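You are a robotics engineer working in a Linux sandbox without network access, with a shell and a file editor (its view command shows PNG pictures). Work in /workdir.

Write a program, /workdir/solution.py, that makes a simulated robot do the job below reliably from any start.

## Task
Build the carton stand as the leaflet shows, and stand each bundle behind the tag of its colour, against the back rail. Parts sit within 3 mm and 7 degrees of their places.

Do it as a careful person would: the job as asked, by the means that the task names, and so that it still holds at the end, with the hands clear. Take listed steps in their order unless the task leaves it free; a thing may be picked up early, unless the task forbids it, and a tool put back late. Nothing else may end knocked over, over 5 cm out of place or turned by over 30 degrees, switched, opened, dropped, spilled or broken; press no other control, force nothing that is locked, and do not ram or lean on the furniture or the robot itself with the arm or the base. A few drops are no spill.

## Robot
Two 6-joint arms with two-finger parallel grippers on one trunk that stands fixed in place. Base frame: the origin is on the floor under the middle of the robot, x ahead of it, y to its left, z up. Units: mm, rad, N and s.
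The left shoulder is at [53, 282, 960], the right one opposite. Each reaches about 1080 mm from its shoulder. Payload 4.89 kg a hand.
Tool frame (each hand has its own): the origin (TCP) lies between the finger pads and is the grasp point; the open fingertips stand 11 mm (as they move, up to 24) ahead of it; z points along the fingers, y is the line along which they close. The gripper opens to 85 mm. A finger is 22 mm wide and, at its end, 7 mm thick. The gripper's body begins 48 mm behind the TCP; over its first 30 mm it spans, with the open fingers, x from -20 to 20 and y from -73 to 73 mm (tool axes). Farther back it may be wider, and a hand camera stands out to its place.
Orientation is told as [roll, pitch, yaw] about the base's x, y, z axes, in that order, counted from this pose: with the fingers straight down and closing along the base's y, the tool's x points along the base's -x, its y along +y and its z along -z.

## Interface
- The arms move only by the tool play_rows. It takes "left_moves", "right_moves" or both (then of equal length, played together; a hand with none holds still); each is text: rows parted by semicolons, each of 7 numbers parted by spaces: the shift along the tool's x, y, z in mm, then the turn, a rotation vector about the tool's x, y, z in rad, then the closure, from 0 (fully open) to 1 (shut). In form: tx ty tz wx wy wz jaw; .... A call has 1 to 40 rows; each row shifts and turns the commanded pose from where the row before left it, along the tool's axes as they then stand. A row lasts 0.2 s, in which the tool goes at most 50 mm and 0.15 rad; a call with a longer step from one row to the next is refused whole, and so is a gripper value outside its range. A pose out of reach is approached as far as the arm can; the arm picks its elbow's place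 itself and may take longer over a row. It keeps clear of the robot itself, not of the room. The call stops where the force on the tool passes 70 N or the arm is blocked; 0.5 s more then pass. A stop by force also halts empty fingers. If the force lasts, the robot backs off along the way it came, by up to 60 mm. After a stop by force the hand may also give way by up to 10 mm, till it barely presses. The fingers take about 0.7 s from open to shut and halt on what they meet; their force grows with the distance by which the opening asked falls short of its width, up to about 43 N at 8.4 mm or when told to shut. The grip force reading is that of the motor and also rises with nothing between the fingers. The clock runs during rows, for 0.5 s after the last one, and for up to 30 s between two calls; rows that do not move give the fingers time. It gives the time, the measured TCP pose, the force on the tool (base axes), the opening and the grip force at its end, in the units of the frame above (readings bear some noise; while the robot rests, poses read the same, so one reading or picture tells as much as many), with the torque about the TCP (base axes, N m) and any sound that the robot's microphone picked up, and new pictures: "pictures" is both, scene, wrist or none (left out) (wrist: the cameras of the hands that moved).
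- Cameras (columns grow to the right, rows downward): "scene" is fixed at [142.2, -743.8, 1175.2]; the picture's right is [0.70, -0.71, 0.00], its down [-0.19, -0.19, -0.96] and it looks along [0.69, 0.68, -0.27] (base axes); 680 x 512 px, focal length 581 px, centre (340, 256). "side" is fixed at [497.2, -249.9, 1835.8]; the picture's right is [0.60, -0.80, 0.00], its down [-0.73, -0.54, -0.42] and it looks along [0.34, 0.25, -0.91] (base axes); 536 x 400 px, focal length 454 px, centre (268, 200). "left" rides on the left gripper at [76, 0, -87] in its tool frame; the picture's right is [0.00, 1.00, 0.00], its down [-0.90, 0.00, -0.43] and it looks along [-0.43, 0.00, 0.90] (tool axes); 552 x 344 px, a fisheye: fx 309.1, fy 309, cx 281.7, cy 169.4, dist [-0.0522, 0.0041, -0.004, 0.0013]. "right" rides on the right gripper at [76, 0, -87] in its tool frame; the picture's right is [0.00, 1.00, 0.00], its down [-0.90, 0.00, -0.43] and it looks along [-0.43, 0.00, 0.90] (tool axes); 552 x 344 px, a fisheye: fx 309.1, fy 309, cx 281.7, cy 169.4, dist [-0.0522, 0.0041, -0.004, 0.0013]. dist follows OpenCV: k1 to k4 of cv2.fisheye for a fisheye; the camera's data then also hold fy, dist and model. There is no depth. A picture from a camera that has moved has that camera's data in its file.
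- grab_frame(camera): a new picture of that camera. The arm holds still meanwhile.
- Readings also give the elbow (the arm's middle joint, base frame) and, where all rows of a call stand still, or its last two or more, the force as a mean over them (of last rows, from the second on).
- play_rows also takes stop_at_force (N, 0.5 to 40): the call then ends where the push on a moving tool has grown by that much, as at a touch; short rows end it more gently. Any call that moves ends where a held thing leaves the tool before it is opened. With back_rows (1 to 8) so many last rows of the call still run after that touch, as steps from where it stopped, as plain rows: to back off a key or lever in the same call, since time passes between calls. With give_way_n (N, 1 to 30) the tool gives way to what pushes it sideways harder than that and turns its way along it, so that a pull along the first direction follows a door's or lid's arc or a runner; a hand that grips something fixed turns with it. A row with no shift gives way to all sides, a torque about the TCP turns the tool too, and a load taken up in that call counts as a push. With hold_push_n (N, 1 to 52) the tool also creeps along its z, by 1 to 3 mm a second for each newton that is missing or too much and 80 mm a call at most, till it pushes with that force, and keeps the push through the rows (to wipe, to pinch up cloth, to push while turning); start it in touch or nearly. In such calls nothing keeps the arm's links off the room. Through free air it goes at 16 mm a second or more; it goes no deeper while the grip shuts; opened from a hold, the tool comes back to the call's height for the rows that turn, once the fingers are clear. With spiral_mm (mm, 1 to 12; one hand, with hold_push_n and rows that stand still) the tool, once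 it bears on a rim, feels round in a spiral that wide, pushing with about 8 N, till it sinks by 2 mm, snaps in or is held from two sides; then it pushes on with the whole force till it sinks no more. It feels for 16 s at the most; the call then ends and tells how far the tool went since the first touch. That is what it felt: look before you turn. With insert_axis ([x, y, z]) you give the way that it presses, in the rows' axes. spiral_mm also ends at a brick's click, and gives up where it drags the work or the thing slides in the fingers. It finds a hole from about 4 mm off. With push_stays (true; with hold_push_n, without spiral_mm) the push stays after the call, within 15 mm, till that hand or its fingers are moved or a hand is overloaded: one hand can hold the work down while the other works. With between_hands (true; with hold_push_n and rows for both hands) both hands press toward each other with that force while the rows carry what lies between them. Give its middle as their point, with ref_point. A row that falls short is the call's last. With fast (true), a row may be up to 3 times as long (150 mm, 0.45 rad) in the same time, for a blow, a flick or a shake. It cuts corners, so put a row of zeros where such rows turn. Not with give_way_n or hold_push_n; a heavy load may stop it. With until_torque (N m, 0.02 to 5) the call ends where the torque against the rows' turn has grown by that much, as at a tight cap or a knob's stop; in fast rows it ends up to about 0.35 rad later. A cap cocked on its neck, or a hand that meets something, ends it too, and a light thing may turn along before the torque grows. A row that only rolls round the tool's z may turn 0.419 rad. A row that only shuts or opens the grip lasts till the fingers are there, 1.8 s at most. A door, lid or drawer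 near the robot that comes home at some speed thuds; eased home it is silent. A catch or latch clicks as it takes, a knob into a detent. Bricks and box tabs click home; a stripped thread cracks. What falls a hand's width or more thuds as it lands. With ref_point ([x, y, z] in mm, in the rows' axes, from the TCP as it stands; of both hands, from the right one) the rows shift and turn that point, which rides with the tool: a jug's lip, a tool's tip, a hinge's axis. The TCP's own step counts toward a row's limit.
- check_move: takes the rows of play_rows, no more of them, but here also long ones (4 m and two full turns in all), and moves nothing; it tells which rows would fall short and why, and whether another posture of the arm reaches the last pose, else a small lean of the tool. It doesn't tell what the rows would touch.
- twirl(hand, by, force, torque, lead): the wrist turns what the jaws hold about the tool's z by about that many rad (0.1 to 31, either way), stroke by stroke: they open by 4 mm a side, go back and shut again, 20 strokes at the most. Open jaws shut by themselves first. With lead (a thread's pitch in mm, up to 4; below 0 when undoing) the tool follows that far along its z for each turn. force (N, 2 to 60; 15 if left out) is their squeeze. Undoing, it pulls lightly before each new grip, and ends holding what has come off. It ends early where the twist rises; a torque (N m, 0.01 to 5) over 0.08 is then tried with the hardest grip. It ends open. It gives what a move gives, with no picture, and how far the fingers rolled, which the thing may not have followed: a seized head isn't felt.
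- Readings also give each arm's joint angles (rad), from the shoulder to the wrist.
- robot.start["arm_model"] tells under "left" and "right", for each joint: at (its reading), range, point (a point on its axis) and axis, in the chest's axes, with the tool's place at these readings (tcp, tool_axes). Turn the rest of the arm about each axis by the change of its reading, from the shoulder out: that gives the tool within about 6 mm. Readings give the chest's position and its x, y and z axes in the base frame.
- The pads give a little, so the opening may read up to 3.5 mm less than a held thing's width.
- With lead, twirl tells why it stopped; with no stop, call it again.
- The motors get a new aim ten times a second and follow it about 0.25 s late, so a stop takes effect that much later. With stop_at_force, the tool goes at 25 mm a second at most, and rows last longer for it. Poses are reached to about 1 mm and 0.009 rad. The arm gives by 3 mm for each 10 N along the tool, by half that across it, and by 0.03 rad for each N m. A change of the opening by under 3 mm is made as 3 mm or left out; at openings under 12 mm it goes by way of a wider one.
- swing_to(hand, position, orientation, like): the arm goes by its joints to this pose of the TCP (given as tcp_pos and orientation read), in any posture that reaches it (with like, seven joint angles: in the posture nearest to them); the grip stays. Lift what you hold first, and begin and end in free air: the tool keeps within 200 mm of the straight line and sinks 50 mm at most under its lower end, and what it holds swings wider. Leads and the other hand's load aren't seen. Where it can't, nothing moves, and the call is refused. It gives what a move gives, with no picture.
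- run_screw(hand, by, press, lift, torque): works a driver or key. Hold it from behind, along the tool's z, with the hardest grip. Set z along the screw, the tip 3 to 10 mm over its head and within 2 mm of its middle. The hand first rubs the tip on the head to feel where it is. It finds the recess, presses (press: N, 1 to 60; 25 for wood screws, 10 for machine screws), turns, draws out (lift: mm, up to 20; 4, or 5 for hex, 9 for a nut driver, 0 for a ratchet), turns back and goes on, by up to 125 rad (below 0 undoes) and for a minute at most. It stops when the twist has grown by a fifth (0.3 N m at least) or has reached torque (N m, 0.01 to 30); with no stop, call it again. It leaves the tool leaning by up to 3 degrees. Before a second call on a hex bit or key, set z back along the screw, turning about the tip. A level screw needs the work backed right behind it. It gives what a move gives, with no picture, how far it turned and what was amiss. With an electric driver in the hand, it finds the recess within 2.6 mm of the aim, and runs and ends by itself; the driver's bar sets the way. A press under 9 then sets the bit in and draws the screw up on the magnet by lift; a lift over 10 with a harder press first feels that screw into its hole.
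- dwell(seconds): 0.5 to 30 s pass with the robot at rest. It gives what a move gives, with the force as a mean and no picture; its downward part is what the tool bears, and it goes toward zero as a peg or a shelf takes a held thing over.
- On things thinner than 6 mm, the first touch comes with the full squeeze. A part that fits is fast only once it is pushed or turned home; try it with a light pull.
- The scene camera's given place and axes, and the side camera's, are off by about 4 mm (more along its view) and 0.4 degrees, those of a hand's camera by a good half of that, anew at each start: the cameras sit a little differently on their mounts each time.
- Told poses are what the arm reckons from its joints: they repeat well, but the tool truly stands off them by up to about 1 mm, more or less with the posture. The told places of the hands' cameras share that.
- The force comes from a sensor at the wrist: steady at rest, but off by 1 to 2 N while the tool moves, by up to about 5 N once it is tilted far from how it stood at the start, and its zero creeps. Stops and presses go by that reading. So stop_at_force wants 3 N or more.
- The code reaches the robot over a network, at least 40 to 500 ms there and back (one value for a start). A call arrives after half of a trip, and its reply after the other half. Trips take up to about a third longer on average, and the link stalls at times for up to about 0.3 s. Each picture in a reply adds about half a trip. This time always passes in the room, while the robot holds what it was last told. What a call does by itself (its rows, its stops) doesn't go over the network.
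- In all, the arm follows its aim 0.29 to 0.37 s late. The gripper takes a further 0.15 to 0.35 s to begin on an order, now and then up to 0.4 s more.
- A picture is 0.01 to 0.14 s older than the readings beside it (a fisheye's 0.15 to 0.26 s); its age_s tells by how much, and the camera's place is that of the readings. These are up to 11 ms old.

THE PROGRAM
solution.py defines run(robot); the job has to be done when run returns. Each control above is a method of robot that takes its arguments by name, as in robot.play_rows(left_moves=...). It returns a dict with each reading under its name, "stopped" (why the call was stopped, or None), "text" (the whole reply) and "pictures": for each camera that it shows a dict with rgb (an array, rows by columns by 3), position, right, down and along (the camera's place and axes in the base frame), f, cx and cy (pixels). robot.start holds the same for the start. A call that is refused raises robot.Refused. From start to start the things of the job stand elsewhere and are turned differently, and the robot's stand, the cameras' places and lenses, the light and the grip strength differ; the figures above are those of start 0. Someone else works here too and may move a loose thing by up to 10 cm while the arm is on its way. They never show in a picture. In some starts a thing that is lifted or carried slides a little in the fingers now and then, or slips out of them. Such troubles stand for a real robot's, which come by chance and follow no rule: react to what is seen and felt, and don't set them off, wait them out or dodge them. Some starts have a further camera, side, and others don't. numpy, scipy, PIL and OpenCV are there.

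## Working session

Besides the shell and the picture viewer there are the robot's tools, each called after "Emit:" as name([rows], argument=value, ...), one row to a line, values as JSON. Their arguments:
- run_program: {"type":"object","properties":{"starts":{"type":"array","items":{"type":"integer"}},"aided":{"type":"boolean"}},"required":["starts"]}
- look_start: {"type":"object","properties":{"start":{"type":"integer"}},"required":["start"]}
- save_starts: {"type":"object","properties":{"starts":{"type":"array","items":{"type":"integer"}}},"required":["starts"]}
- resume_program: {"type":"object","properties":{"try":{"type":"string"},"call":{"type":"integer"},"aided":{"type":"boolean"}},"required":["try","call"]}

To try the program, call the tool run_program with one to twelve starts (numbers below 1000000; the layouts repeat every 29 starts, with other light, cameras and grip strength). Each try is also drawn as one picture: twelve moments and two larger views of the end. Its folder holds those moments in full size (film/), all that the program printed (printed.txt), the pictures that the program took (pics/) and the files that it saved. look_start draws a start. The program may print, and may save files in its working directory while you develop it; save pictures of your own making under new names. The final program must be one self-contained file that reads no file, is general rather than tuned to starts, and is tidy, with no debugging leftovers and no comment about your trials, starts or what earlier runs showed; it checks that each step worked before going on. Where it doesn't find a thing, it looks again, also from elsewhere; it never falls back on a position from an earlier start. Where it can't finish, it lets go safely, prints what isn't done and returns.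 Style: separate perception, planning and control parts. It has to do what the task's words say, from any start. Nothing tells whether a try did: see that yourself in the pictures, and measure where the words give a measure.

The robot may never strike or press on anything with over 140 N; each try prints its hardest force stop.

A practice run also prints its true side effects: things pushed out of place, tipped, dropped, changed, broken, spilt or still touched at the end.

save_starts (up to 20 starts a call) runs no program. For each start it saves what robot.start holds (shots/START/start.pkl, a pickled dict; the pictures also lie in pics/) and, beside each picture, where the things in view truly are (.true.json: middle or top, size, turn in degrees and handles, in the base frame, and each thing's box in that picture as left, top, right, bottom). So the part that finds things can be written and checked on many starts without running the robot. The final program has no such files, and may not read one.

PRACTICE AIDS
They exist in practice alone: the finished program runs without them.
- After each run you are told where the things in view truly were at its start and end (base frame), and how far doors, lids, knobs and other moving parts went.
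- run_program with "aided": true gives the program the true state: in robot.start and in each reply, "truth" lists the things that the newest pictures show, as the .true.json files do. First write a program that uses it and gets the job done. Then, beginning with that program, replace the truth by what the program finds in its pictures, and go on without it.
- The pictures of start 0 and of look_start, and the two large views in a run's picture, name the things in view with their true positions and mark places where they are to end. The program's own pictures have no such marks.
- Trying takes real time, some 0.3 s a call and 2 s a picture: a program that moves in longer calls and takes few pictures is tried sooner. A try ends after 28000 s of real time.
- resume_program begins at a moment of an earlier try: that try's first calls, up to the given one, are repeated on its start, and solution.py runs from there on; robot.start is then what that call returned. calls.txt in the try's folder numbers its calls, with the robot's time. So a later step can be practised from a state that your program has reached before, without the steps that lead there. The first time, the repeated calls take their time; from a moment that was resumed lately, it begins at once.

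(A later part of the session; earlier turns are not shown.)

```bash
cd /workdir; cat src/d_perception.py
```

```text
# ======================================================================================
# Perception
# ======================================================================================

# For each tint: the mix of red, green and blue that is high on it, and the least step that counts as an edge.
TINTS = {"yellow": ((0.6, 0.4, -1.0), 7.0), "bright": ((0.5, 0.5, 0.0), 12.0), "dark": ((-1.3, 0.0, 0.3), 12.0),
         "grey": ((-1.0, 0.0, 1.1), 7.0), "red": ((1.0, -1.25, 0.0), 8.0), "orange": ((1.0, -1.2, 0.0), 6.0),
         "green": ((-1.0, 1.0, 0.0), 9.0), "blue": ((-1.0, 0.0, 1.0), 10.0)}
HUES = {"yellow": (43, 10), "red": (2, 11), "orange": (25, 7), "green": (130, 35), "blue": (220, 25)}

# How far a fit may move a pose, as standard deviations of its twist.
STILL = np.array([0.8, 0.8, 0.5, 0.003, 0.003, 0.012])
RESTING = np.array([5, 5, 1.0, 0.006, 0.006, 0.1])
AT_ANY_HEIGHT = np.array([30, 30, 30, 0.005, 0.005, 0.2])
FREE = np.array([4, 4, 4, 0.08, 0.08, 0.08])
SEATED = np.array([1.0, 1.0, 0.6, 0.012, 0.012, 0.012])
RIDING = SEATED / 2
PINCHED = np.array([1.2, 0.6, 1.2, 0.008, 0.015, 0.005])
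SLIDING = np.array([5, 0.6, 5, 0.02, 0.12, 0.01])
ROLLING = np.array([0, 0, 0, 0.04, 0, 0])  # what a hoop has more in its holes
ARM_ERROR = np.array([0.6, 0.6, 0.6, 0.001, 0.001, 0.001])
MOUNT_ERROR = np.array([3, 3, 4, 0.006, 0.006, 0.006])
GLOOM = 45.0  # where the picture is darker, a missing edge tells nothing
BLOOM = 0.5  # pixels by which a whole outline may look too wide or too narrow
# How far edges are looked for, round by round, in mm.
NEAR, MIDDLING, FAR = (2, 1.5, 1), (5, 3, 2, 1.5, 1), (10, 6, 4, 2.5, 1.5, 1)


class Lens:
    """A camera's projection, in its own axes: right, down, along."""

    def __init__(self, picture):
        self.focal = np.array([picture["f"], picture.get("fy", picture["f"])])
        self.centre = np.array([picture["cx"], picture["cy"]])
        self.terms = np.r_[np.asarray(picture["dist"], float)[::-1], 1.0]
        self.size = np.array(picture["rgb"].shape[1::-1])

    def project(self, points):
        radius = np.hypot(points[..., 0], points[..., 1]) + 1e-9
        angle = np.minimum(np.arctan2(radius, points[..., 2]), 1.4)
        scale = angle * np.polyval(self.terms, angle ** 2) / radius
        return points[..., :2] * scale[..., None] * self.focal + self.centre

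    def shows(self, pixels, border=4):
        return ((pixels > border) & (pixels < self.size - 1 - border)).all(-1)


class View:
    """One picture of a hand camera, with the camera's pose and the robot's own parts in its way."""

    def __init__(self, picture, arm, scene):
        self.hand, self.lens, self.scene = arm.hand, Lens(picture), scene
        axes = frame(np.array(picture["down"], float), np.array(picture["along"], float))
        self.pose = pose(picture["position"], axes) @ arm.camera_fix
        self.blind = Boxes.joined(other.boxes(with_camera=other is not arm) for other in scene.arms.values())
        rgb = cv2.GaussianBlur(np.asarray(picture["rgb"], np.float32), (0, 0), 0.6)
        self.rgb = rgb * (150 / max(np.percentile(rgb[..., 1], 90), 30))
        self._channels, self._likeness = {}, {}

    def project(self, points):
        return self.lens.project(apply(inverse(self.pose), points))

    def before_bench(self, points):
        """Which points are seen against the bench round the kit, not against the leaflet or whatever lies about."""
        eye = self.pose[:3, 3]
        share = (eye[2] - (self.scene.level or 0)) / np.maximum(eye[2] - points[:, 2], 1e-3)
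        return self.scene.on_bench(eye + share[:, None] * (points - eye))

    def channel(self, tint):
        if tint not in self._channels:
            self._channels[tint] = self.rgb @ np.float32(TINTS[tint][0])
        return self._channels[tint]

    def likeness(self, tint):
        """From 0 to about 1: how much each pixel looks like the tint."""
        if tint not in self._likeness:
            hue, _, value = cv2.split(cv2.cvtColor(cv2.GaussianBlur(self.rgb, (0, 0), 0.8), cv2.COLOR_RGB2HSV))
            if tint in HUES:
                middle, width = HUES[tint]
                saturation = np.ptp(self.rgb, axis=2) / (value + 15)
                like = np.exp(-0.5 * (((hue - middle + 180) % 360 - 180) / width) ** 2) * (saturation - 0.15) / 0.4
                if tint in ("red", "orange"):
                    like *= np.clip((self.channel(tint) / (value + 15) - 0.02) / 0.15, 0, 1)
            elif tint == "grey":
                like = (2 * self.rgb[..., 2] - self.rgb[..., 0] - 60) / 100
            else:
                like = (cv2.morphologyEx(self.channel(tint), cv2.MORPH_TOPHAT, np.ones((17, 17))) - 15) / 60
            self._likeness[tint] = np.clip(like, 0, 1).astype(np.float32)
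        return self._likeness[tint]


def sample(image, pixels):
    pixels = np.asarray(pixels, np.float32)
    return cv2.remap(image, pixels[..., 0], pixels[..., 1], cv2.INTER_LINEAR, borderMode=cv2.BORDER_REPLICATE)


# ---- Fitting shapes to edges ---------------------------------------------------------

Outline = namedtuple("Outline", "index points pixels tangent across slope crease faint")


def outline(lens, camera, shape, where, blockers):
    """The shape's edge points that the camera sees.

    tangent and across are the edge's directions in the picture, slope is how far the point's
    picture moves across the edge, outward, as the point shifts. At a crease a top meets a side
    of the same tint, and only the light tells them apart. Creases are faint, and so are the
    edges of a face that is seen at a graze.
    """
    eye, rotation, to_camera = camera[:3, 3], where[:3, :3], inverse(camera)
    points = apply(where, shape.points)
    along, outward, normals, beside = (axis @ rotation.T for axis in (shape.along, shape.outward, shape.normals, shape.beside))
    sight = unit(points - eye)
    wire, tip, fold = shape.forms == WIRE, shape.forms == TIP, shape.beside.any(1)
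    outward[wire] = unit(np.cross(along[wire], sight[wire]))
    along[tip] = unit(np.cross(outward[tip], sight[tip]))
    outward[tip] = np.cross(sight[tip], along[tip])
    points[wire | tip] += WIRE_RADIUS * outward[wire | tip]
    pixels = lens.project(apply(to_camera, points))
    facing, facing_beside = -dot(normals, sight), -dot(beside, sight)
    crease = (facing_beside > 0.15) & ((normals - beside)[:, 2] > 0.6)
    seen = (wire | tip | ((facing > 0) & (crease | (facing_beside <= 0)))) & (abs(dot(along, sight)) < 0.95)
    index = np.flatnonzero(seen & lens.shows(pixels))
    points, pixels, outward, crease = points[index], pixels[index], outward[index], crease[index]
    motion = (lens.project(apply(to_camera, points[:, None] + 0.1 * np.eye(3))) - pixels[:, None]) / 0.1
    tangent = unit(np.einsum("nji,nj->ni", motion, along[index]))
    across = tangent[:, ::-1] * [1, -1]
    across *= np.sign(np.einsum("ni,nji,nj->n", across, motion, outward))[:, None]
    slope = np.einsum("ni,nji->nj", across, motion)
    pitch = dot(slope, outward) + 1e-9
    inside = points - np.minimum(2.5 / pitch, 4)[:, None] * outward
    hidden = (blockers.grown(1.2).hides(eye, np.vstack([points, inside])).reshape(2, -1).any(0)
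              | shape.boxes.at(where).grown(1.0).hides(eye, points - 16 * sight[index]))
    keep = ~hidden & ((pitch * shape.depths[index] > 2.5) | (fold[index] & ~crease))
    faint = crease | ((shape.forms == FLAT) & (facing < 0.2))[index]
    return Outline(*(column[keep] for column in (index, points, pixels, tangent, across, slope, crease, faint)))


Edges = namedtuple("Edges", "points slope miss found scale")


def find_edges(view, camera, shape, where, blockers, reach):
    """Looks across each visible edge of the shape, reach mm to both sides, for that edge in the picture.

    For each edge point: miss is how many pixels farther out the edge was found, found whether
    it was, and scale the pixels that 1 mm takes.
    """
    index, points, pixels, tangent, across, slope, crease, faint = outline(view.lens, camera, shape, where, blockers)
    if not len(index):
        return Edges(points, slope, np.zeros(0), np.zeros(0, bool), np.zeros(0))
    scale = np.linalg.norm(slope, axis=1)
    span = np.clip(reach * scale, 2.0, 30.0)
    steps = np.arange(-np.ceil(span.max()) - 0.5, np.ceil(span.max()) + 0.6, 0.5)
    tints = np.where(crease, "bright", shape.tints[index])
    least = np.array([TINTS[tint][1] for tint in tints])

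    def drops(origins):
        """By how much the tint falls off outward, at each step from the origins."""
        line = origins[:, None] + np.arange(steps[0] - 1, steps[-1] + 1.1, 0.5)[:, None] * across[:, None]
        profile = np.zeros(line.shape[:2])
        for tint in set(tints):
            rows = tints == tint
            profile[rows] = np.mean([sample(view.channel(tint), line[rows] + k * tangent[rows, None]) for k in (-1, 0, 1)], 0)
        return profile[:, :-4] - profile[:, 4:]

    drop = drops(pixels)
    strength = np.maximum(drop, 0)
    if shape.wires:
        other_side = -drops(pixels - 2 * WIRE_RADIUS * scale[:, None] * across) * (shape.forms[index] == WIRE)[:, None]
        strength = np.sqrt(strength * (np.maximum(cv2.dilate(other_side, np.ones((1, 5))), 0) + least[:, None]))
    peaks = (drop[:, 1:-1] >= drop[:, :-2]) & (drop[:, 1:-1] > drop[:, 2:]) & (abs(steps[1:-1]) <= span[:, None])
    worth = peaks * strength[:, 1:-1] * np.exp(-0.5 * (steps[1:-1] / (0.8 * span[:, None])) ** 2)
    best, rows = worth.argmax(1) + 1, np.arange(len(index))
    before, top, after = (drop[rows, best + k] for k in (-1, 0, 1))
    miss = steps[best] + np.clip(0.25 * (after - before) / np.maximum(2 * top - before - after, 1e-6), -0.25, 0.25)
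    found = (worth.max(1) > 0) & (top > least)
    lit = sample(view.rgb, pixels[:, None] + np.array([-2.5, 2.5])[:, None] * across[:, None]).max((1, 2)) > GLOOM
    telling = lit & ~faint & view.before_bench(points)
    return Edges(*(column[found | telling] for column in (points, slope, miss, found, scale)))


def lever(edges, pivot):
    """How each edge point's picture moves with a twist along and about the pivot's axes."""
    return np.hstack([edges.slope @ pivot[:3, :3], np.cross(edges.points - pivot[:3, 3], edges.slope) @ pivot[:3, :3]])


def support_of(rows, hits):
    """How well the edges that were found bear out a pose, from 0 to 1.

    It is their share of all visible edges, but less where those that tell of some one way of
    moving are missing, as the ends are for a rail that has slid along its length.
    """
    rows = rows / (np.linalg.norm(rows[:, :3], axis=1, keepdims=True) + 1e-9) * np.repeat([1, 0.008], 3)
    found, visible = (some.T @ some + 2 * np.eye(6) for some in (rows[hits], rows))
    return min(hits.sum() / max(len(hits), 1), 0.3 + np.linalg.eigvals(np.linalg.solve(visible, found)).real.min())


class Item:
    """A shape to be fitted: a first guess at its pose, and its leeway along and about the axes of a pivot."""

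    def __init__(self, shape, guess, leeway, pivot=None, rides=False):
        self.shape, self.guess, self.leeway = shape, guess, leeway
        self.pivot = pose(apply(guess, shape.middle)) if pivot is None else pivot
        self.rides = rides  # whether it also moves with the first item of the fit

    def motion(self, twist):
        return self.pivot @ nudged(np.eye(4), twist) @ inverse(self.pivot)


Fit = namedtuple("Fit", "pose support count")


def fit(views, items, others, reaches, mounts=None):
    """Fits the items' poses to the edges in the views, all together; gives a Fit for each.

    others are the boxes that may hide them. Each view's own pose gives by the arm's error. With
    mounts, a dict, the cameras' true places on the hands are fitted too and entered there. count
    is the number of visible edge points; the first item's include those of all that ride on it.
    """
    hands = sorted({view.hand for view in views}) if mounts is not None else []
    leeway = np.concatenate([item.leeway for item in items] + [ARM_ERROR] * len(views) + [MOUNT_ERROR] * len(hands))
    state = np.zeros((len(leeway) // 6, 6))
    rounds, repeats = [*reaches, None], 3
    while rounds:
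        reach = rounds.pop(0)
        motions = [item.motion(twist) for item, twist in zip(items, state)]
        motions = [motions[0] @ motion if item.rides else motion for item, motion in zip(items, motions)]
        poses = [motion @ item.guess for item, motion in zip(items, motions)]
        bodies = [item.shape.boxes.at(where) for item, where in zip(items, poses)]
        normal, pull = np.diag(leeway ** -2.0), -state.ravel() / leeway ** 2
        levers, hits = [[] for _ in items], [[] for _ in items]
        for (v, view), (i, item) in itertools.product(enumerate(views, len(items)), enumerate(items)):
            m = len(items) + len(views) + hands.index(view.hand) if hands else None
            camera = (view.pose @ nudged(np.eye(4), state[m]) if hands else view.pose) @ nudged(np.eye(4), state[v])
            blockers = Boxes.joined([others, view.blind, *bodies[:i], *bodies[i + 1:]])
            edges = find_edges(view, camera, item.shape, poses[i], blockers, reach or 1)
            rows = np.zeros((len(edges.miss), *state.shape))
            rows[:, [v, m] if hands else [v]] = -lever(edges, camera)[:, None]
            for k in (i, 0) if item.rides else (i,):
                rows[:, k] = lever(edges, motions[k] @ items[k].pivot)
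                levers[k].append(rows[:, k])
                hits[k].append(edges.found & (abs(edges.miss) < np.maximum(0.8 * edges.scale, 1.2)))
            rows = rows.reshape(len(rows), state.size)
            width = np.maximum(0.4 * (reach or 1) * edges.scale, 0.8)
            weight = edges.found / (1 + (edges.miss / width) ** 2) ** 2
            weighted = rows.T * weight
            weighted -= np.outer(weighted.sum(1), weight) / (weight.sum() + BLOOM ** -2)
            normal += weighted @ rows
            pull += weighted @ edges.miss
        if reach:
            step = np.linalg.solve(normal, pull).reshape(-1, 6)
            state += step
            if repeats and reach > 2 and abs(step[:len(items), :3]).max() > reach / 3:
                rounds, repeats = [reach, *rounds], repeats - 1
    if hands:
        mounts.update({hand: nudged(np.eye(4), twist) for hand, twist in zip(hands, state[-len(hands):])})
    return [Fit(where, support_of(np.vstack(levers[i]), np.concatenate(hits[i])), sum(map(len, hits[i])))
            for i, where in enumerate(poses)]


def likeliest(views, trials, others):
    """Makes each trial, (items, reaches), till one fits well; a later one counts only if it is clearly better."""
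    best, best_worth = None, -1
    for items, reaches in trials:
        fits = fit(views, items, others, reaches)
        worth = (fits[0].support + fits[-1].support * min(1, fits[-1].count / 60)) / 2
        if worth > best_worth + 0.05:
            best, best_worth = fits, worth
        if best_worth > 0.92:
< truncated lines 270-382 >
    return [pose(where[:3, 3], frame(along, up)) for up in (level, np.cross(level, along))]


def search_fallen(views, shape, spot, level, others, cell=3.0):
    """First guesses at the shape's pose, best first, however it may lie round this spot.

    Poses are drawn by chance through the space that has the shape's tint, and the best are bred on.
    Faces count as they are turned up to the light: they should have the tint, and what is beside them not.
    """
    size = np.array([130, 130, 68])
    corner = np.r_[spot[:2] - cell * size[:2] / 2, level - 3.5 * cell]
    tint = tinted_cells(views, shape.tint, corner + cell * np.indices(size).transpose(1, 2, 3, 0), others)
    tint = np.pad(tint[1:-1, 1:-1, 1:-1], 1)
    tinted = tint > 0.35
    if tinted.sum() < 10:
        return []
    distance, chance = distance_transform_edt(~tinted) * cell, np.random.default_rng(0)
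    some = chance.choice(np.flatnonzero(shape.tints == shape.tint), 40 if shape.wires else 64, replace=False)
    outward = np.cross(shape.along, Y)[some] if shape.wires else shape.outward[some]
    core = shape.points[some] - shape.middle - (0 if shape.wires else 2.5 * outward + shape.normals[some])
    probes = np.vstack([core, core + 9 * outward])

    def scores(middles, rotations, blur):
        at = (middles[:, None] + probes @ rotations.transpose(0, 2, 1) - corner) / cell
        inner, outer = np.split(np.ravel_multi_index(np.round(at).astype(int).transpose(2, 0, 1), size, mode="clip"), 2, 1)
        merit = np.exp(-0.5 * (distance.flat[inner] / blur) ** 2) + tint.flat[inner] - tint.flat[outer]
        light = np.clip(0.25 + rotations[:, 2] @ shape.normals[some].T, 0, 1)
        return (light * merit * (at[:, :len(core), 2] > -1)).sum(1) / light.sum(1)

    draws = 80000
    rotations = Rotation.from_quat(chance.normal(size=(draws, 4))).as_matrix()
    middles = corner + cell * chance.choice(np.argwhere(tinted), draws) - np.einsum("nij,nj->ni", rotations, chance.choice(core, draws))
    worth = scores(middles, rotations, 8)
    for blur, keep in ((8, 1200), (7, 800), (6, 500), (5, 300), (4, 200), (3, 150), (2.5, 100), (2, 60), (2, 60)):
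        best = np.argsort(-worth)[:keep].repeat(30)
        twists = chance.normal(0, 0.7 * blur, (len(best), 6)) * chance.random((len(best), 1))
        middles = middles[best] + twists[:, :3]
        rotations = Rotation.from_rotvec(twists[:, 3:] / core.std(0).max() / 1.5).as_matrix() @ rotations[best]
        worth = scores(middles, rotations, blur)
        best = worth.reshape(keep, 30).argmax(1) + 30 * np.arange(keep)
        middles, rotations, worth = middles[best], rotations[best], worth[best]
    found, guesses = [pose(middles[k], rotations[k]) for k in np.argsort(-worth)], []
    for guess in [way for where in found for way in (*on_its_sides(where), where)] if shape.kind == "rail" else found:
        guess = guess @ pose(-shape.middle)
        if all(np.linalg.norm(apply(guess, shape.points[some])[:, None] - apply(other, shape.points), axis=2).min(1).max() > 5
               for other in guesses):
            guesses.append(guess)
        if len(guesses) == 9:
            break
    return guesses


# ---- Keeping track of the parts ------------------------------------------------------

def resting(shape, where, level):
    """The nearest pose in which the shape lies flat on a top at this level."""
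    axis = np.argmax(abs(where[2, :3]))
    up = where[:3, axis] * np.sign(where[2, axis])
    flat = pose(where[:3, 3], turn(unit(np.cross(up, Z)) * np.arccos(min(up[2], 1))) @ where[:3, :3])
    return shifted(flat, (level - shape.boxes.at(flat).corners()[..., 2].min()) * Z)


def holder_at(scene, part, where):
    """The piece of holder round a part, if at this pose it stands in one; only parts as laid out tell where holders are."""
    floor = scene.level + HOLDER_FLOOR
    on_base = abs(apply(inverse(scene.base.pose), where[:3, 3])[:2]).max() < BASE_HALF
    if part.kind not in HOLDER_PIECES or on_base or where[2, 2] < 0.98 or abs(where[2, 3] - floor) > 5:
        return None
    known = Boxes.joined(other.holder for other in scene.parts if other.kind == part.kind)
    if part.picked_at is not None and known.distance_to(Boxes(where[:3, 3], (1, 1, 1))) > 0:
        return None
    return Boxes.spanning(HOLDER_PIECES[part.kind]).at(resting(part.shape, where, floor))


def note(scene, part, where):
    """Notes where a part is; one that all but lies flat on the board, the base or its holder's floor is taken to."""
    on_base, holder = inverse(scene.base.pose) @ where, holder_at(scene, part, where)
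    part.pose, part.lost_at = where, None
    part.seat = on_base if any(close(on_base, place, *AT_PLACE) for place in part.places) else None
    part.holder = holder or part.holder
    for height in () if part.seat is not None else (HOLDER_FLOOR,) if holder else (0, BASE_THICKNESS):
        flat = resting(part.shape, where, scene.level + height)
        if close(where, flat, 2.0, 1.5 * DEG):
            part.pose = flat


def right_way_up(shape, where, views, blockers):
    """Of the two ways in which a box can lie here: that with a tag's letter where it belongs, else the more upright."""
    ways = [where, where @ pose(2 * shape.middle, turn(np.pi * X))] if shape.kind != "hoop" else [where]
    merits = np.array([way[2, 2] for way in ways])
    for view in views if shape.kind == "tag" else ():
        facing = unit(apply(inverse(where), view.pose[:3, 3]))[0]
        letter = [(np.sign(facing) * TAG_SIZE[0] / 2, y, LETTER_HEIGHT + z) for y in range(-8, 9, 2) for z in range(-6, 7, 2)]
        patches = np.array([apply(way, letter) for way in ways])
        hidden = Boxes.joined([blockers, view.blind]).hides(view.pose[:3, 3], patches.reshape(-1, 3))
        if not hidden.any() and view.lens.shows(view.project(patches)).all():
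            merits += abs(facing) * sample(view.rgb, view.project(patches)).min(2).mean(1) / 3
    return ways[merits.argmax()]


def fit_part(scene, part, views, guesses):
    """Fits one part by itself; guesses are (item, reaches), the likeliest first."""
    where = guesses[0][0].guess
    others = Boxes.joined([scene.solids(without=[part]), holder_at(scene, part, where) or Boxes()])
    return likeliest(clearest(views, part.shape, where, others), [([item], reaches) for item, reaches in guesses], others)[0]


def track(scene, part, views):
    """Brings a part's pose up to date, or takes it as lost where the views show that it is no longer there.

    What is sunk in the stand can hardly move and is often all but hidden, so it takes more to think otherwise of it.
    """
    sunk = part.seat is not None and ENTRY_DEPTH[part.kind] > 0
    loose = [(Item(part.shape, part.pose, leeway), reaches) for leeway, reaches in ((STILL, NEAR), (RESTING, FAR), (FREE, FAR))]
    result = fit_part(scene, part, views, guesses_in_place(scene, part, part.seat) if sunk else loose)
    moved = not close(result.pose, part.pose, 2.5, 3 * DEG)
    if beyond_doubt(result) and moved if sunk else convincing(result):
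        note(scene, part, result.pose)
    elif refuted(result, 130) and not scene.missing() if sunk else refuted(result) or moved and result.count >= 30:
        part.lose()


def stand_items(scene, where, leeway, without=None):
    """The base at this pose, with the parts that sit in it."""
    return [Item(scene.base.shape, where, leeway)] + [Item(part.shape, where @ part.seat, RIDING, rides=True)
                                                      for part in scene.seated() if part is not without]


def round_stand(scene, without=None):
    return scene.solids(without=[scene.base, *scene.seated(), without])


def track_stand(scene, views):
    """Brings the base's pose up to date; False where the views show that it is no longer there."""
    base = scene.base
    trials = [(stand_items(scene, base.pose, leeway), reaches) for leeway, reaches in ((STILL, NEAR), (RESTING, FAR))]
    result = likeliest(clearest(views, base.shape, base.pose, Boxes()), trials, round_stand(scene))[0]
    if convincing(result):
        scene.set_base(resting(base.shape, result.pose, scene.level))
    return not refuted(result)


def fit_by_stand(scene, part, views, guesses):
    """Fits a part together with the stand, so that the cameras' own errors cancel; gives its pose or None.

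    guesses are (item, reaches) for the part, the likeliest first.
    """
    base = scene.base
    trials = ((stand_items(scene, base.pose, STILL if reaches is NEAR else RESTING, part) + [item], reaches)
              for item, reaches in guesses)
    stand, *_, result = likeliest(views, trials, round_stand(scene, part))
    if refuted(stand) or not convincing(result):
        return None
    scene.set_base(resting(base.shape, stand.pose, scene.level))
    return base.pose @ inverse(stand.pose) @ result.pose


def guesses_in_hand(scene, arm, views):
    """How the held part may lie: as it was gripped, or as it best fits of the ways to slide and swing between the pads."""
    part, pivot = arm.held, arm.held.pose @ arm.grip.site
    yield Item(part.shape, part.pose, PINCHED, pivot), NEAR
    plumb = pose(pivot[:3, 3], frame(Z + 0.1 * pivot[:3, 2], pivot[:3, 1]))
    slips = itertools.product((0, 10, -10), (0, -10, -20, 8), (0, 0.22, -0.22, 0.45, -0.45, 0.75, -0.75, 1.1, -1.1))
    poses = [plumb @ pose((aside, up, 0), turn(swing * Z)) @ inverse(plumb) @ part.pose
             for aside, up, swing in sorted(slips, key=lambda slip: np.linalg.norm(np.multiply(slip, (1.5, 1, 40))))]
    trials = [([Item(part.shape, where, SLIDING, pivot)], FAR) for where in poses]
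    yield Item(part.shape, likeliest(views, trials, scene.solids(without=[part]))[0].pose, SLIDING, pivot), MIDDLING


def guesses_in_place(scene, part, place):
    """How a part may lie that was let go in this place: seated, or caught on the way."""
    where = scene.base.pose @ place
    pivot = where @ pose(ENTRY_DEPTH[part.kind] / 2 * Z)
    return [(Item(part.shape, where, SEATED + ROLLING * (part.kind == "hoop"), pivot), MIDDLING),
            (Item(part.shape, where, FREE), FAR)]


def locate_base(scene, views, levels, area):
    """Searches the area for the base, on a top near one of these levels; tells whether it was found."""
    shape, others, fits = scene.base.shape, round_stand(scene), []
    for level in levels:
        for guess in search_upright(views, shape, level, area, 1, others):
            rough = fit(views, [Item(shape, guess, AT_ANY_HEIGHT)], others, (16, 12, 8, 6))[0].pose
            for quarter in range(4):
                turned = rough @ pose(rotation=turn(quarter * np.pi / 2 * Z))
                fits.append(fit(views, stand_items(scene, turned, AT_ANY_HEIGHT), others, FAR[1:])[0])
    best = max(filter(convincing, fits), key=lambda result: result.support, default=None)
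    if best is None or best.support < 0.8:
        return False
    scene.level = scene.level or best.pose[2, 3] - BASE_THICKNESS
    scene.set_base(resting(shape, best.pose, scene.level))
    return True


def calibrate(scene, views):
    """Finds how the cameras truly sit on the hands, from views of the base; tells whether they showed it."""
    base, mounts = scene.base, {}
    result = fit(views, [Item(base.shape, base.pose, AT_ANY_HEIGHT)], Boxes(), (8, 6, 4, 3, 2, 1.5, 1), mounts)[0]
    if result.support < 0.8:
        return False
    for hand, mount in mounts.items():
        scene.arms[hand].camera_fix = scene.arms[hand].camera_fix @ mount
    scene.level = result.pose[2, 3] - BASE_THICKNESS
    scene.set_base(resting(base.shape, result.pose, scene.level))
    return True


def locate(scene, parts, views):
    """Searches for these parts, which look alike: in their places, fallen, in their holder, or upright on a top."""
    def taken():
        return Boxes.joined(part.boxes().grown(2) for part in scene.located()[1:])

    def accept(result):
        if waiting and scene.on_bench(apply(result.pose, shape.middle)) and shape.boxes.at(result.pose).distance_to(taken()) > -5:
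            part = waiting.pop(0)
            note(scene, part, right_way_up(shape, result.pose, views, scene.solids(without=[part])))

    shape, waiting, doubtful = parts[0].shape, list(parts), []
    lost = [part for part in parts if part.lost_at is not None]
    x, y = scene.base.pose[:2, 3]
    heights = (HOLDER_FLOOR,) if shape.kind in HOLDER_PIECES else (0, BASE_THICKNESS)[:1 + bool(lost)]
    guesses = [(scene.base.pose @ place, FREE / 2) for part in lost[:1] for place in part.places[::2]]
    guesses += [(guess, FREE) for part in lost for guess in search_fallen(views, shape, part.lost_at, scene.level, scene.solids())]
    for height in heights:
        upright = search_upright(views, shape, scene.level + height, (x - 330, x + 230, y - 560, y + 560),
                                 30 if shape.kind == "hoop" else 8, taken())
        guesses += [(guess, RESTING) for guess in upright
                    if shape.kind not in HOLDER_PIECES or any(holder_at(scene, part, guess) for part in parts)]
    for guess, leeway in guesses:
        if waiting and shape.boxes.at(guess).distance_to(taken()) > -7:
            result = fit_part(scene, waiting[0], views, [(Item(shape, guess, leeway), FAR)])
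            if beyond_doubt(result):
                accept(result)
            elif convincing(result) and result.count > 60:
                doubtful.append(result)
    for result in sorted(doubtful, key=lambda result: -result.support * result.count ** 0.25):
        accept(result)


def take_stock(scene, views):
    """Searches the views for the parts that are missing; tags come last, as the bands have their colours."""
    groups = [[part] for part in (*scene.bundles[::-1], scene.rail)] + [scene.hoops]
    for step in (groups, [[tag] for tag in scene.tags]):
        known = -1
        while known < len(scene.located()) and (step is groups or all(part.pose is not None for part in scene.bundles)):
            known = len(scene.located())
            for group in step:
                missing = [part for part in group if part.pose is None]
                if missing:
                    locate(scene, missing, views)


def review(scene, views):
    """Brings up to date all that is not in a hand, the bundles in their bays closely; tells whether the base was seen."""
    x, y = scene.base.pose[:2, 3]
    if not (track_stand(scene, views) or locate_base(scene, views, [scene.level], (x - 160, x + 160, y - 160, y + 160))):
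        return False
    for part in scene.located()[1:]:
        if not scene.holder_of(part):
            track(scene, part, views)
    for bundle in (bundle for bundle in scene.bundles if bundle.seat is not None):
        best = clearest(views, bundle.shape, bundle.pose, scene.solids(without=[bundle]))
        seen = fit_by_stand(scene, bundle, best, [(Item(bundle.shape, bundle.pose, RESTING), MIDDLING)])
        note(scene, bundle, bundle.pose if seen is None else seen)
    return True
```

```bash
cd /workdir; ls dev; cat dev/build.sh dev/hooks.py dev/replay.py dev/drop.py; cat dev/fake.py
```

```text
a.png
b.png
b1.txt
b2.txt
bench.py
build.sh
cam0.py
d1.txt
dbg1.py
dbg2.py
dbg3.py
drop.py
dry.py
f0.txt
f1.txt
f2.txt
fake.py
fallen.py
falls.py
fitshow.py
hooks.py
kin0.py
lib0.py
m0.pkl
main.py
replay.py
run.sh
sheet.py
sil.py
stock.py
sub.py
t1.py
t2.py
t3.py
t4.py
truths.py
util.py
x_pass.py
#!/bin/bash
# build.sh [final | drop KINDS]: concatenates src into solution.py (with dev hooks unless final)
cd /workdir; cat src/*.py > dev/main.py
if [ "$1" = final ]; then cp dev/main.py solution.py; else cat dev/main.py dev/hooks.py ${1:+dev/$1.py} | sed "s/%KINDS%/'$2'/" > solution.py; fi
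python -m pyflakes dev/main.py 2>/dev/null; true


# ---------------- dev hooks ----------------
import time as _t, pickle as _pk, traceback as _tb
np.set_printoptions(precision=2, suppress=True, linewidth=220)
def _P6(p): return None if p is None else np.r_[p[:3,3],rotvec_of(p[:3,:3])/DEG]
_S={'clock':0,'n':0,'views':0}
_LOG=open('log.txt','w')
def _log(*a,loud=False):
    print('[%3d %5.0fs]'%(_S['n'],_S['clock']),*a,flush=True,file=_LOG)
    if loud: print('[%3d]'%_S['n'],*a,flush=True)
_play=Driver.play
def _dplay(self,arm,poses,**o):
    t0=arm.tool
    try: r=_play(self,arm,poses,**o)
    except Trouble:
        r=_S['last'];_S['n']+=1;_log('   LOST in play',arm.hand,len(poses),'from',t0[:3,3],'at',arm.tool[:3,3],'gap',arm.gap,(r['stopped'] or '')[:70],loud=True);raise
    _S['clock']=r['clock'];_S['n']+=1
    e=twist_between(poses[-1],arm.tool)
    extra=[x for x in r['text'].split('\n') if not x.startswith(('left_','right_','chest','clock','left joints','right joints','stopped')) and x.strip()]
    _log('   play',arm.hand,len(poses),o or '','at',arm.tool[:3,3],'err',np.r_[e[:3],e[3:]/DEG],'F',arm.force,'gap',arm.gap,r[arm.hand+'_grip_force'],(r['stopped'] or '')[:130],extra or '',loud=bool(not o and (r['stopped'] or np.linalg.norm(e[:3])>6)))
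    return r
Driver.play=_dplay
_look=Driver.look
def _dlook(self,arm):
    v=_look(self,arm);_S['n']+=1;v.n=_S['n']
    sc=_S['job'].scene
    _S.setdefault('snaps',{})[v.n]=dict(hand=arm.hand,arms={h:(a.tool,a.gap,a.camera_fix) for h,a in sc.arms.items()},parts={p.name:(p.pose,sc.level,p.seat,(p.holder.centres,p.holder.halves,p.holder.axes)) for p in sc.parts},
        more={p.name:(p.goal,p.picked_at,p.lost_at) for p in sc.parts},held={h:(a.held.name,tuple(a.grip)) for h,a in sc.arms.items() if a.held},spread=sc.spread,stock=sc.taken_stock)
    return v
Driver.look=_dlook
_fit=fit
def fit(views,items,others,reaches,mounts=None):
    r=_fit(views,items,others,reaches,mounts)
    if mounts is not None or (len(items)>1 or r[0].support>0.75) and _S["n"]>3:
        for it,f in list(zip(items,r))[:1]+list(zip(items,r))[1:][-1:]:
            if it.rides: continue
            d=twist_between(it.guess,f.pose)
            _log('   fit',it.shape.kind,it.shape.tint,[getattr(v,'n',0) for v in views],'sup %.2f n %d'%(f.support,f.count),'moved',np.r_[d[:3],d[3:]/DEG],'to',f.pose[:3,3])
    if mounts: _log('mounts',{h:_P6(m) for h,m in mounts.items()})
    return r
def _wrap(cls,name,before=None,after=None):
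    f=getattr(cls,name)
    def g(self,*a,**k):
        if before: before(self,*a,**k)
        r=f(self,*a,**k)
        if after: after(self,r,*a,**k)
        return r
    setattr(cls,name,g)
def _desc(sc,pl):
    if pl is None: return 'NONE'
    kind=type(pl).__name__.upper()
    t=tool_for(pl.grip,pl.meeting if kind=='PASS' else pl.part.pose if kind=='PICK' else sc.base.pose@pl.drop_off);ps=posture(pl.hand,t)
    return '%-4s %-13s %-5s cost %4.1f site %s w%2d%s tilt %2.0f roll %4.0f str %3.0f room %.1f open %d'%(kind,pl.part.name,pl.hand,getattr(pl,'cost',0),np.round(pl.grip.site[:3,3]),pl.grip.width,' skim'*bool(pl.grip.skims),np.arccos(-t[2,2])/DEG,ps.roll/DEG,ps.stretch,pl.access.room,pl.access.opening)+(' lean %.0f'%(np.arccos(min(1,pl.drop_off[2,2]))/DEG) if kind=='PUT' else ' at %s'%t[:3,3].round())
_next=next_move
def next_move(sc,due):
    t=_t.process_time();pl=_next(sc,due);_log(_desc(sc,pl),'cpu %.1f'%(_t.process_time()-t),loud=pl is None or type(pl) is Pass or pl.grip.cost>5.9);return pl
def _dump(self,*a,**k):
    for p in self.scene.parts: _log('PART',p.name,_P6(p.pose),'seat' if p.seat is not None else '','OK' if p.seat is not None and p.in_place() else '')
_wrap(Job,'survey',after=_dump)
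def _seat(self,r,plan):
    p=plan.part
    if self.scene.holder_of(p): return _log('REPLAN',p.name,loud=True)
    if p.seat is None: return _log('NOT SEATED',p.name,_P6(p.pose),loud=True)
    pl=min(p.places,key=lambda q:sum(gap_between(q,p.seat)));d=twist_between(pl,p.seat)
    _log('SEAT',p.name,np.r_[d[:3],d[3:]/DEG],'base',_P6(self.scene.base.pose),'' if p.in_place() else 'OFF',loud=not p.in_place())
_wrap(Job,'put',after=_seat)
_wrap(Job,'lower',after=lambda self,r,arm,plan,feeling:r or _log('LOWER FAILED',plan.part.name,loud=True))
_wrap(Job,'__init__',after=lambda self,r,*a:_S.update(job=self))
_Tinit=Trouble.__init__
def _tinit(self,*a):
    _Tinit(self,*a);_log('TROUBLE',*a)
Trouble.__init__=_tinit
_run=run
def run(robot):
    try: _run(robot)
    except Exception: _tb.print_exc(file=__import__('sys').stdout)
    finally:
        _pk.dump(_S.get('snaps'),open('snaps.pkl','wb'));_log('END cpu %.0f clock %.0f'%(_t.process_time(),_S['clock']),loud=True)

_read=Driver.read
def _dread(self,reply):
    _S['last']=reply;_read(self,reply)
Driver.read=_dread
from util import *
class Run:
    def __init__(s,name):
        s.dir=glob.glob(f'/workdir/runs/{name}*')[0];s.snaps=pickle.load(open(s.dir+'/snaps.pkl','rb'))
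    def scene(s,n):
        d=s.snaps[n];sc=Scene()
        for h,(t,g,f) in d['arms'].items(): sc.arms[h].tool,sc.arms[h].gap,sc.arms[h].camera_fix=t,g,f
        for p in sc.parts:
            p.pose,lv,p.seat,h=d['parts'][p.name];p.holder=Boxes(*h)
            if p is sc.base: sc.level=lv
            if 'more' in d: p.goal,p.picked_at,p.lost_at=d['more'][p.name]
        for h,(nm,g) in d.get('held',{}).items(): sc.arms[h].held,sc.arms[h].grip=part(sc,nm),Grip(*g)
        if 'spread' in d: sc.spread,sc.taken_stock=d['spread'],d['stock']
        else:
            full=[k for k in sorted(s.snaps) if all(v[0] is not None for v in s.snaps[k]['parts'].values())]
            if full and full[0]<n: sc.spread,sc.taken_stock=s.scene(full[0]).spread,True
        if sc.base.pose is not None: sc.fence_in()
        return sc
    def file(s,n):
        fs=sorted(f for f in glob.glob(s.dir+'/pics/*.png') if '/000_' not in f and f.endswith(('left.png','right.png')))
        return fs[len(fs)-len(s.snaps)+sorted(s.snaps).index(n)]
    def view(s,n,fix_from=None):
        sc=s.scene(n);h=s.snaps[n]['hand'];f=s.file(n)
        if fix_from: sc.arms[h].camera_fix=s.snaps[fix_from]['arms'][h][2]
        d=json.load(open(f[:-4]+'.json'));d['rgb']=cv2.imread(f)[...,::-1].copy()
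        v=View(d,sc.arms[h],sc);v.n=n;return v
    def show(s,ns,cols=2,scale=1.5,at=None):
        ims=[]
        for n in ns:
            sc=s.scene(at or n);v=s.view(n)
            im=draw(v,[(p.shape,p.pose) for p in sc.located()],Boxes.joined(p.holder for p in sc.parts),s=scale)
            cv2.putText(im,str(n)+v.hand,(4,16),0,.6,(0,255,255),1);ims.append(im)
        tile(ims,cols)
def part(sc,name): return [p for p in sc.parts if p.name==name][0]
if __name__=='__main__':
    r=Run(sys.argv[1]);ns=list(map(int,sys.argv[2:]));r.show(ns,2 if len(ns)<=4 else 3,1.5 if len(ns)<=4 else 1)


# ---------------- dev: deliberate drops ----------------
_KINDS=%KINDS%
_play2=Driver.play
def _droplay(self,arm,poses,**o):
    if 'rng' not in _S:
        _S['rng']=rng=np.random.default_rng(int(self.robot.start['pictures']['left']['rgb'].sum())%1000003)
        _S['todo']={k:[int(rng.integers(n)),rng.random()<0.15] for k,n in (('hoop',5),('rail',1),('tag',4),('bundle',4)) if k in _KINDS};_S['seen']=[]
    p=arm.held;rng=_S['rng']
    if p and p not in _S['seen']: _S['seen'].append(p)
    if p and p.kind in _S['todo'] and len(poses)>6:
        k,at_lift=_S['todo'][p.kind]
        if [q for q in _S['seen'] if q.kind==p.kind].index(p)==k and (at_lift or not o):
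            del _S['todo'][p.kind]
            cut=int(rng.integers(2,len(poses)-2));poses=poses[:cut+3];rows=[]
            for i,(a,b) in enumerate(zip([self.aims[arm.hand],*poses],poses)):
                st=inverse(a)@b;j=self.jaws[arm.hand] if i<cut else 1-(arm.grip.width+5)/FULL_GAP
                rows.append(" ".join(f"{n:.5f}" for n in (*st[:3,3],*rotvec_of(st[:3,:3]),j)))
            passed=[arm.tool,*poses]
            self.robot.play_rows(**{f"{arm.hand}_moves":";".join(rows)})
            r=self.robot.play_rows(**{f"{arm.hand}_moves":"0 0 0 0 0 0 %f;0 0 0 0 0 0 %f"%((self.jaws[arm.hand],)*2)});_S['n']+=2
            self.read(r);self.aims[arm.hand]=arm.tool
            _log('DROP',p.name,'at',(poses[cut]@arm.grip.in_hand)[:3,3].round(),'gap',arm.gap,loud=True)
            self.check_hold(arm,passed)
            return dict(r,stopped='left the tool')
    return _play2(self,arm,poses,**o)
Driver.play=_droplay
def _found(self,*a):
    for p in self.scene.parts[1:]:
        if p.picked_at is not None and p.seat is None and not self.scene.holder_of(p) and p.pose is not None: _log('FOUND',p.name,p.middle().round(),'up',p.pose[2,:3].round(2),loud=True)
_wrap(Job,'survey',after=_found)
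"""kinematic dry run: perception replaced by truth"""
import sys;sys.path.insert(0,'/workdir/dev')
from dry import *
class Fake:
    Refused=ZeroDivisionError
    def __init__(s,n):
        s.start=pickle.load(open(f'/workdir/shots/{n}/start.pkl','rb'));s.clock=0;s.calls=0;s.pics=0
        s.T={h:pose(s.start[h+'_tcp_pos'],FINGERS_DOWN) for h in HANDS};s.gap={h:85. for h in HANDS};s.width={h:0 for h in HANDS};s.jaw={h:0 for h in HANDS}
    def play_rows(s,left_moves=None,right_moves=None,**k):
        h='left' if left_moves else 'right';rows=[np.array(r.split(),float) for r in (left_moves or right_moves).split(';')]
        assert len(rows)<=40
        for r in rows:
            assert np.linalg.norm(r[:3])<=50 and np.linalg.norm(r[3:6])<=.15,r
            s.T[h]=s.T[h]@pose(r[:3],turn(r[3:6]));s.clock+=max(.2,np.linalg.norm(r[:3])/25 if k else 0)
            if posture(h,s.T[h]).stretch>816: print('  !! stretch',posture(h,s.T[h]).stretch)
        if r[6]!=s.jaw[h]: s.gap[h]=max(85*(1-r[6]),s.width[h] if 85*(1-r[6])<s.width[h] else 0);s.clock+=.7
        s.jaw[h]=r[6];s.clock+=.8;s.calls+=1
        o=dict(stopped=None,text='',clock=s.clock)
        for h in HANDS: o.update({h+'_tcp_pos':s.T[h][:3,3],h+'_orientation':Rotation.from_matrix(s.T[h][:3,:3]@FINGERS_DOWN).as_euler('xyz'),h+'_finger_gap':s.gap[h],h+'_contact_force':[0,0,0],h+'_grip_force':0})
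        return o
    def grab_frame(s,camera):
        s.pics+=1;c=s.T[camera]@CAMERA_ON_TOOL
        return dict(pictures={camera:dict(s.start['pictures'][camera],position=c[:3,3],down=c[:3,1],along=c[:3,2])})
_next=main.next_move;_wr=main.winding_route
def setup(n,verbose=False):
    tr=scene_of(n);R=Fake(n)
    def lb(sc,*a): sc.level=758;sc.set_base(tr.base.pose);return True
    def loc(sc,parts,*a):
        for p in parts:
            q=[q for q in tr.parts if q.name==p.name][0];note(sc,p,q.pose)
    main.locate_base=lb;main.locate=loc;main.calibrate=lambda *a:True;main.track=lambda *a:True;main.track_stand=lambda *a:True
    main.fit_by_stand=lambda sc,p,v,g:next(iter(g))[0].guess
    job=Job(R);R.odd=[];R.slow=0
    def nx(sc,due):
        t=time.time();pl=_next(sc,due);R.slow=max(R.slow,time.time()-t)
        if pl: R.width[pl.hand]=pl.grip.width
        if pl is None or type(pl) is Pass or type(pl) is Put and pl.drop_off is not pl.place: R.odd.append(desc(sc,pl)[:24]+desc(sc,pl)[-8:])
        if verbose: print('%4.0f'%R.clock,desc(job.scene,pl),'%.1fs'%(time.time()-t))
        return pl
    main.next_move=nx
    wr=main.winding_route
    def w2(*a): R.odd.append("wind%d"%len(a[-1].centres));return _wr(*a)
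    main.winding_route=w2
    pk=job.park
    def park(a):
        r=pk(a);R.parks=getattr(R,'parks',0)+1
        if verbose: print('   park',a.hand,r)
        return r
    job.park=park
    return tr,R,job
def go(n,verbose=False):
    tr,R,job=setup(n,verbose)
    t=time.time();res=job.build();job.withdraw()
    print(n,res,'sim %.0f calls %d pics %d parks %d cpu %.0f slow %.1f'%(R.clock,R.calls,R.pics,getattr(R,'parks',0),time.time()-t,R.slow),R.odd,flush=True)
if __name__=='__main__':
    for n in sys.argv[1:]: go(int(n),len(sys.argv)==2)
```

```bash
cd /workdir; sed -n 290,330p runs/021_start54/calls.txt | cut -c1-110; grep -v "fit " runs/021_start54/log.txt | grep -n -A22 "LOST" | cut -c1-200 | head -60
```

```text
290 783.0 s play_rows
291 785.3 s play_rows
292 788.3 s play_rows
293 793.7 s play_rows
294 798.8 s play_rows
295 799.2 s grab_frame
296 802.2 s play_rows
297 802.7 s grab_frame
298 805.5 s play_rows
299 805.9 s grab_frame
300 808.7 s play_rows
301 809.2 s grab_frame
302 812.6 s play_rows
303 813.0 s grab_frame
304 815.7 s play_rows
305 816.1 s grab_frame
306 821.6 s play_rows
307 822.0 s grab_frame
308 826.9 s play_rows
309 827.4 s grab_frame
310 831.6 s play_rows
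311 832.0 s grab_frame
312 836.0 s play_rows
313 836.4 s grab_frame
314 845.5 s play_rows
315 846.0 s grab_frame
316 849.4 s play_rows
317 849.8 s grab_frame
318 852.3 s play_rows
319 852.7 s grab_frame
320 857.6 s play_rows
321 858.0 s grab_frame
322 861.5 s play_rows
323 861.9 s grab_frame
324 864.5 s play_rows
325 865.0 s grab_frame
326 871.8 s play_rows
327 872.3 s grab_frame
328 875.8 s play_rows
329 876.2 s grab_frame
330 878.8 s play_rows
41:[ 41   111s]    LOST in play right 10 from [801.9 110.8 857.3] at [801.8 110.5 883. ] gap 0.0 stopped in row 6 (right hand): the held thing left the tool; the comma
42-[ 42   115s]    play left 5  at [586.6 211.3 967.9] err [ 0.    0.4  -0.04  0.   -0.   -0.  ] F [-1.4 -0.5  1.9] gap 85.1 0.0  
43-[ 43   118s]    play right 6  at [801.9 110.8 968.4] err [0.2  0.4  0.46 0.   0.   0.  ] F [ 0.1 -0.5 -0.2] gap 0.0 22.9  
44-[ 44   121s]    play right 10  at [ 683.7 -109.2  970.8] err [-0.55 -0.19 -0.83  0.11 -0.01  0.03] F [0.  0.4 0.2] gap 0.0 22.3  
45-[ 46   125s]    play right 10  at [ 714.1 -349.2  972.1] err [-0.15 -0.19  0.47  0.11 -0.01  0.03] F [-0.1  0.3  0.4] gap 0.0 23.3  
46-[ 48   128s]    play right 5  at [ 634.3 -349.2  971.3] err [ 0.05 -0.19 -0.33  0.11 -0.01  0.03] F [0.  0.  0.1] gap 0.0 23.1  
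47-[ 50   132s]    play left 10  at [ 657.3  -29.5 1022.4] err [ 0.27 -0.49 -0.44  0.    0.33 -0.34] F [-0.8  0.5  0.7] gap 85.1 0.1  
48-[ 52   135s]    play left 10  at [ 686.9  211.  1023.2] err [-0.13  0.01  0.36 -0.22  0.22  0.11] F [-0.7 -0.2  0.8] gap 85.1 0.0  
49-[ 54   139s]    play left 7  at [586.3 210.9 954.7] err [ 0.29 -0.09  0.01  0.   -0.08  0.11] F [-1.3 -0.5  1.9] gap 85.1 0.0  
50-[ 56   143s]    play left 7  at [676.2 110.9 996.5] err [-0.04 -0.04 -0.61  0.1  -0.02  0.17] F [-1.  -0.5  1.6] gap 85.1 0.1  
51-[ 58   148s]    play left 17  at [804.4 151.  972. ] err [ 0.15 -0.16  0.37  0.1  -0.   -0.01] F [-0.3  0.2  0.2] gap 85.1 0.0  
52-[ 60   153s]    play right 15  at [676.6 110.6 996.4] err [ 0.36 -0.34 -0.71 -0.    0.03  0.11] F [-0.3  0.7  0.6] gap 0.0 23.3  
53-[ 62   158s]    play right 16  at [679.4  52.1 990. ] err [ 1.19 -0.14 -0.22  0.07  0.09 -0.25] F [-0.6  0.3  0.8] gap 0.0 23.5  
54-[ 63   158s] PART base [784.57 -68.91 779.94   0.     0.     0.07]  
55-[ 63   158s] PART hoop 1 [803.79 200.8  761.74  -0.     0.     0.05]  
56-[ 63   158s] PART hoop 2 [803.72 245.72 761.74  -0.     0.     0.07]  
57-[ 63   158s] PART hoop 3 [803.98 155.92 761.74   0.     0.     0.01]  
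58-[ 63   158s] PART hoop 4 [803.66 290.63 761.74  -0.     0.     0.13]  
59-[ 63   158s] PART hoop 5 [ 804.47  111.29  761.07   -0.32    3.09 -179.96]  
60-[ 63   158s] PART back rail [619.57 -68.82 757.94   0.     0.     0.08]  
61-[ 63   158s] PART green tag [674.23 168.2  761.94  -0.     0.    -0.29]  
62-[ 63   158s] PART blue tag [674.51 296.26 761.94   0.     0.    -0.32]  
63-[ 63   158s] PART orange tag [674.27 104.17 761.94  -0.     0.     0.12]  
--
275:[293   788s]    LOST in play right 30 from [ 775.4 -442.   887.8] at [ 808.1 -122.  1058. ] gap 27.5 stopped in row 21 (right hand): the held thing left the tool; the comm
276-[294   799s]    play left 19  at [665.9  96.4 989.9] err [-0.61 -0.06 -0.32  0.14  0.1   0.04] F [-0.7  0.9  1. ] gap 23.9 0.1  
277-[296   802s]    play left 8  at [ 687.9  210.4 1022.4] err [ 0.13 -0.02 -0.44  0.   -0.18  0.  ] F [-0.8 -0.2  1.1] gap 23.9 0.1  
278-[298   806s]    play left 7  at [546.9 210.6 997.7] err [-0.3   0.18  0.59  0.1   0.09 -0.06] F [-1.1 -0.1  2.3] gap 23.9 0.0  
279-[300   809s]    play right 7  at [ 684.3 -110.3  971.6] err [-0.7  -0.72 -0.03 -0.11 -0.01  0.08] F [-0.1  0.4  0.3] gap 27.5 0.0  
280-[302   813s]    play right 10  at [ 715.5 -349.8  971.9] err [ 0.5  -0.22  0.27 -0.11  0.1   0.09] F [-0.1  0.3  0.3] gap 27.5 0.1  
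281-[304   816s]    play right 6  at [ 635.  -349.8  971.8] err [ 0.   -0.22  0.17 -0.11  0.1   0.09] F [0.6 0.4 0.6] gap 27.5 0.0  
282-[306   822s]    play right 6  at [ 667.7 -241.9  997.5] err [ 0.16  0.83  0.39  0.    0.03 -0.11] F [-0.2  0.5  0.7] gap 27.5 0.0  
283-[308   827s]    play right 17  at [ 795.4 -283.1  971.4] err [-0.16 -0.15 -0.23  0.13  0.    0.07] F [-0.8 -1.4  0.8] gap 27.5 0.0  
284-[310   832s]    play left 14  at [ 685.  -178.5  996.4] err [ 0.31  0.22 -0.71 -0.1   0.03  0.15] F [-1.4  0.8  1.6] gap 23.9 0.1  
285-[312   836s]    play left 12  at [ 796.  -114.   996.5] err [ 0.44  0.71 -0.61  0.09  0.1  -0.24] F [ 0.   0.9 -0.2] gap 23.9 0.1  
286-[313   836s] PART base [784.16 -69.36 779.94   0.     0.    -0.01]  
287-[313   836s] PART hoop 1 [809.56 -69.37 759.18  -0.07  -0.02   0.2 ] seat OK
288-[313   836s] PART hoop 2 [809.49 -17.29 759.05  -0.4   -0.06  -0.01] seat OK
289-[313   836s] PART hoop 3 [ 809.52 -120.79  759.15    3.82    0.19   -0.08] seat OK
290-[313   836s] PART hoop 4 [809.47  34.61 759.28  -0.36  -0.11   0.01] seat OK
291-[313   836s] PART hoop 5 [ 809.67 -173.38  759.18    0.05   -0.25 -179.85] seat OK
292-[313   836s] PART back rail [895.98 -68.89 779.52  -0.29  -0.09   0.12] seat OK
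293-[313   836s] PART green tag [678.17   8.43 759.41  -0.1    0.3    0.04] seat OK
294-[313   836s] PART blue tag [677.85 -42.89 759.74  -0.29   0.03  -0.49] seat OK
295-[313   836s] PART orange tag [678.3  -95.36 759.81  -0.22  -0.21   0.  ] seat OK
296-[313   836s] PART red tag [ 677.85 -147.39  760.12   -0.41   -0.37    0.25] seat OK
297-[313   836s] PART green bundle [824.59   7.61 779.6   -0.26   0.11  -0.03] seat OK
```

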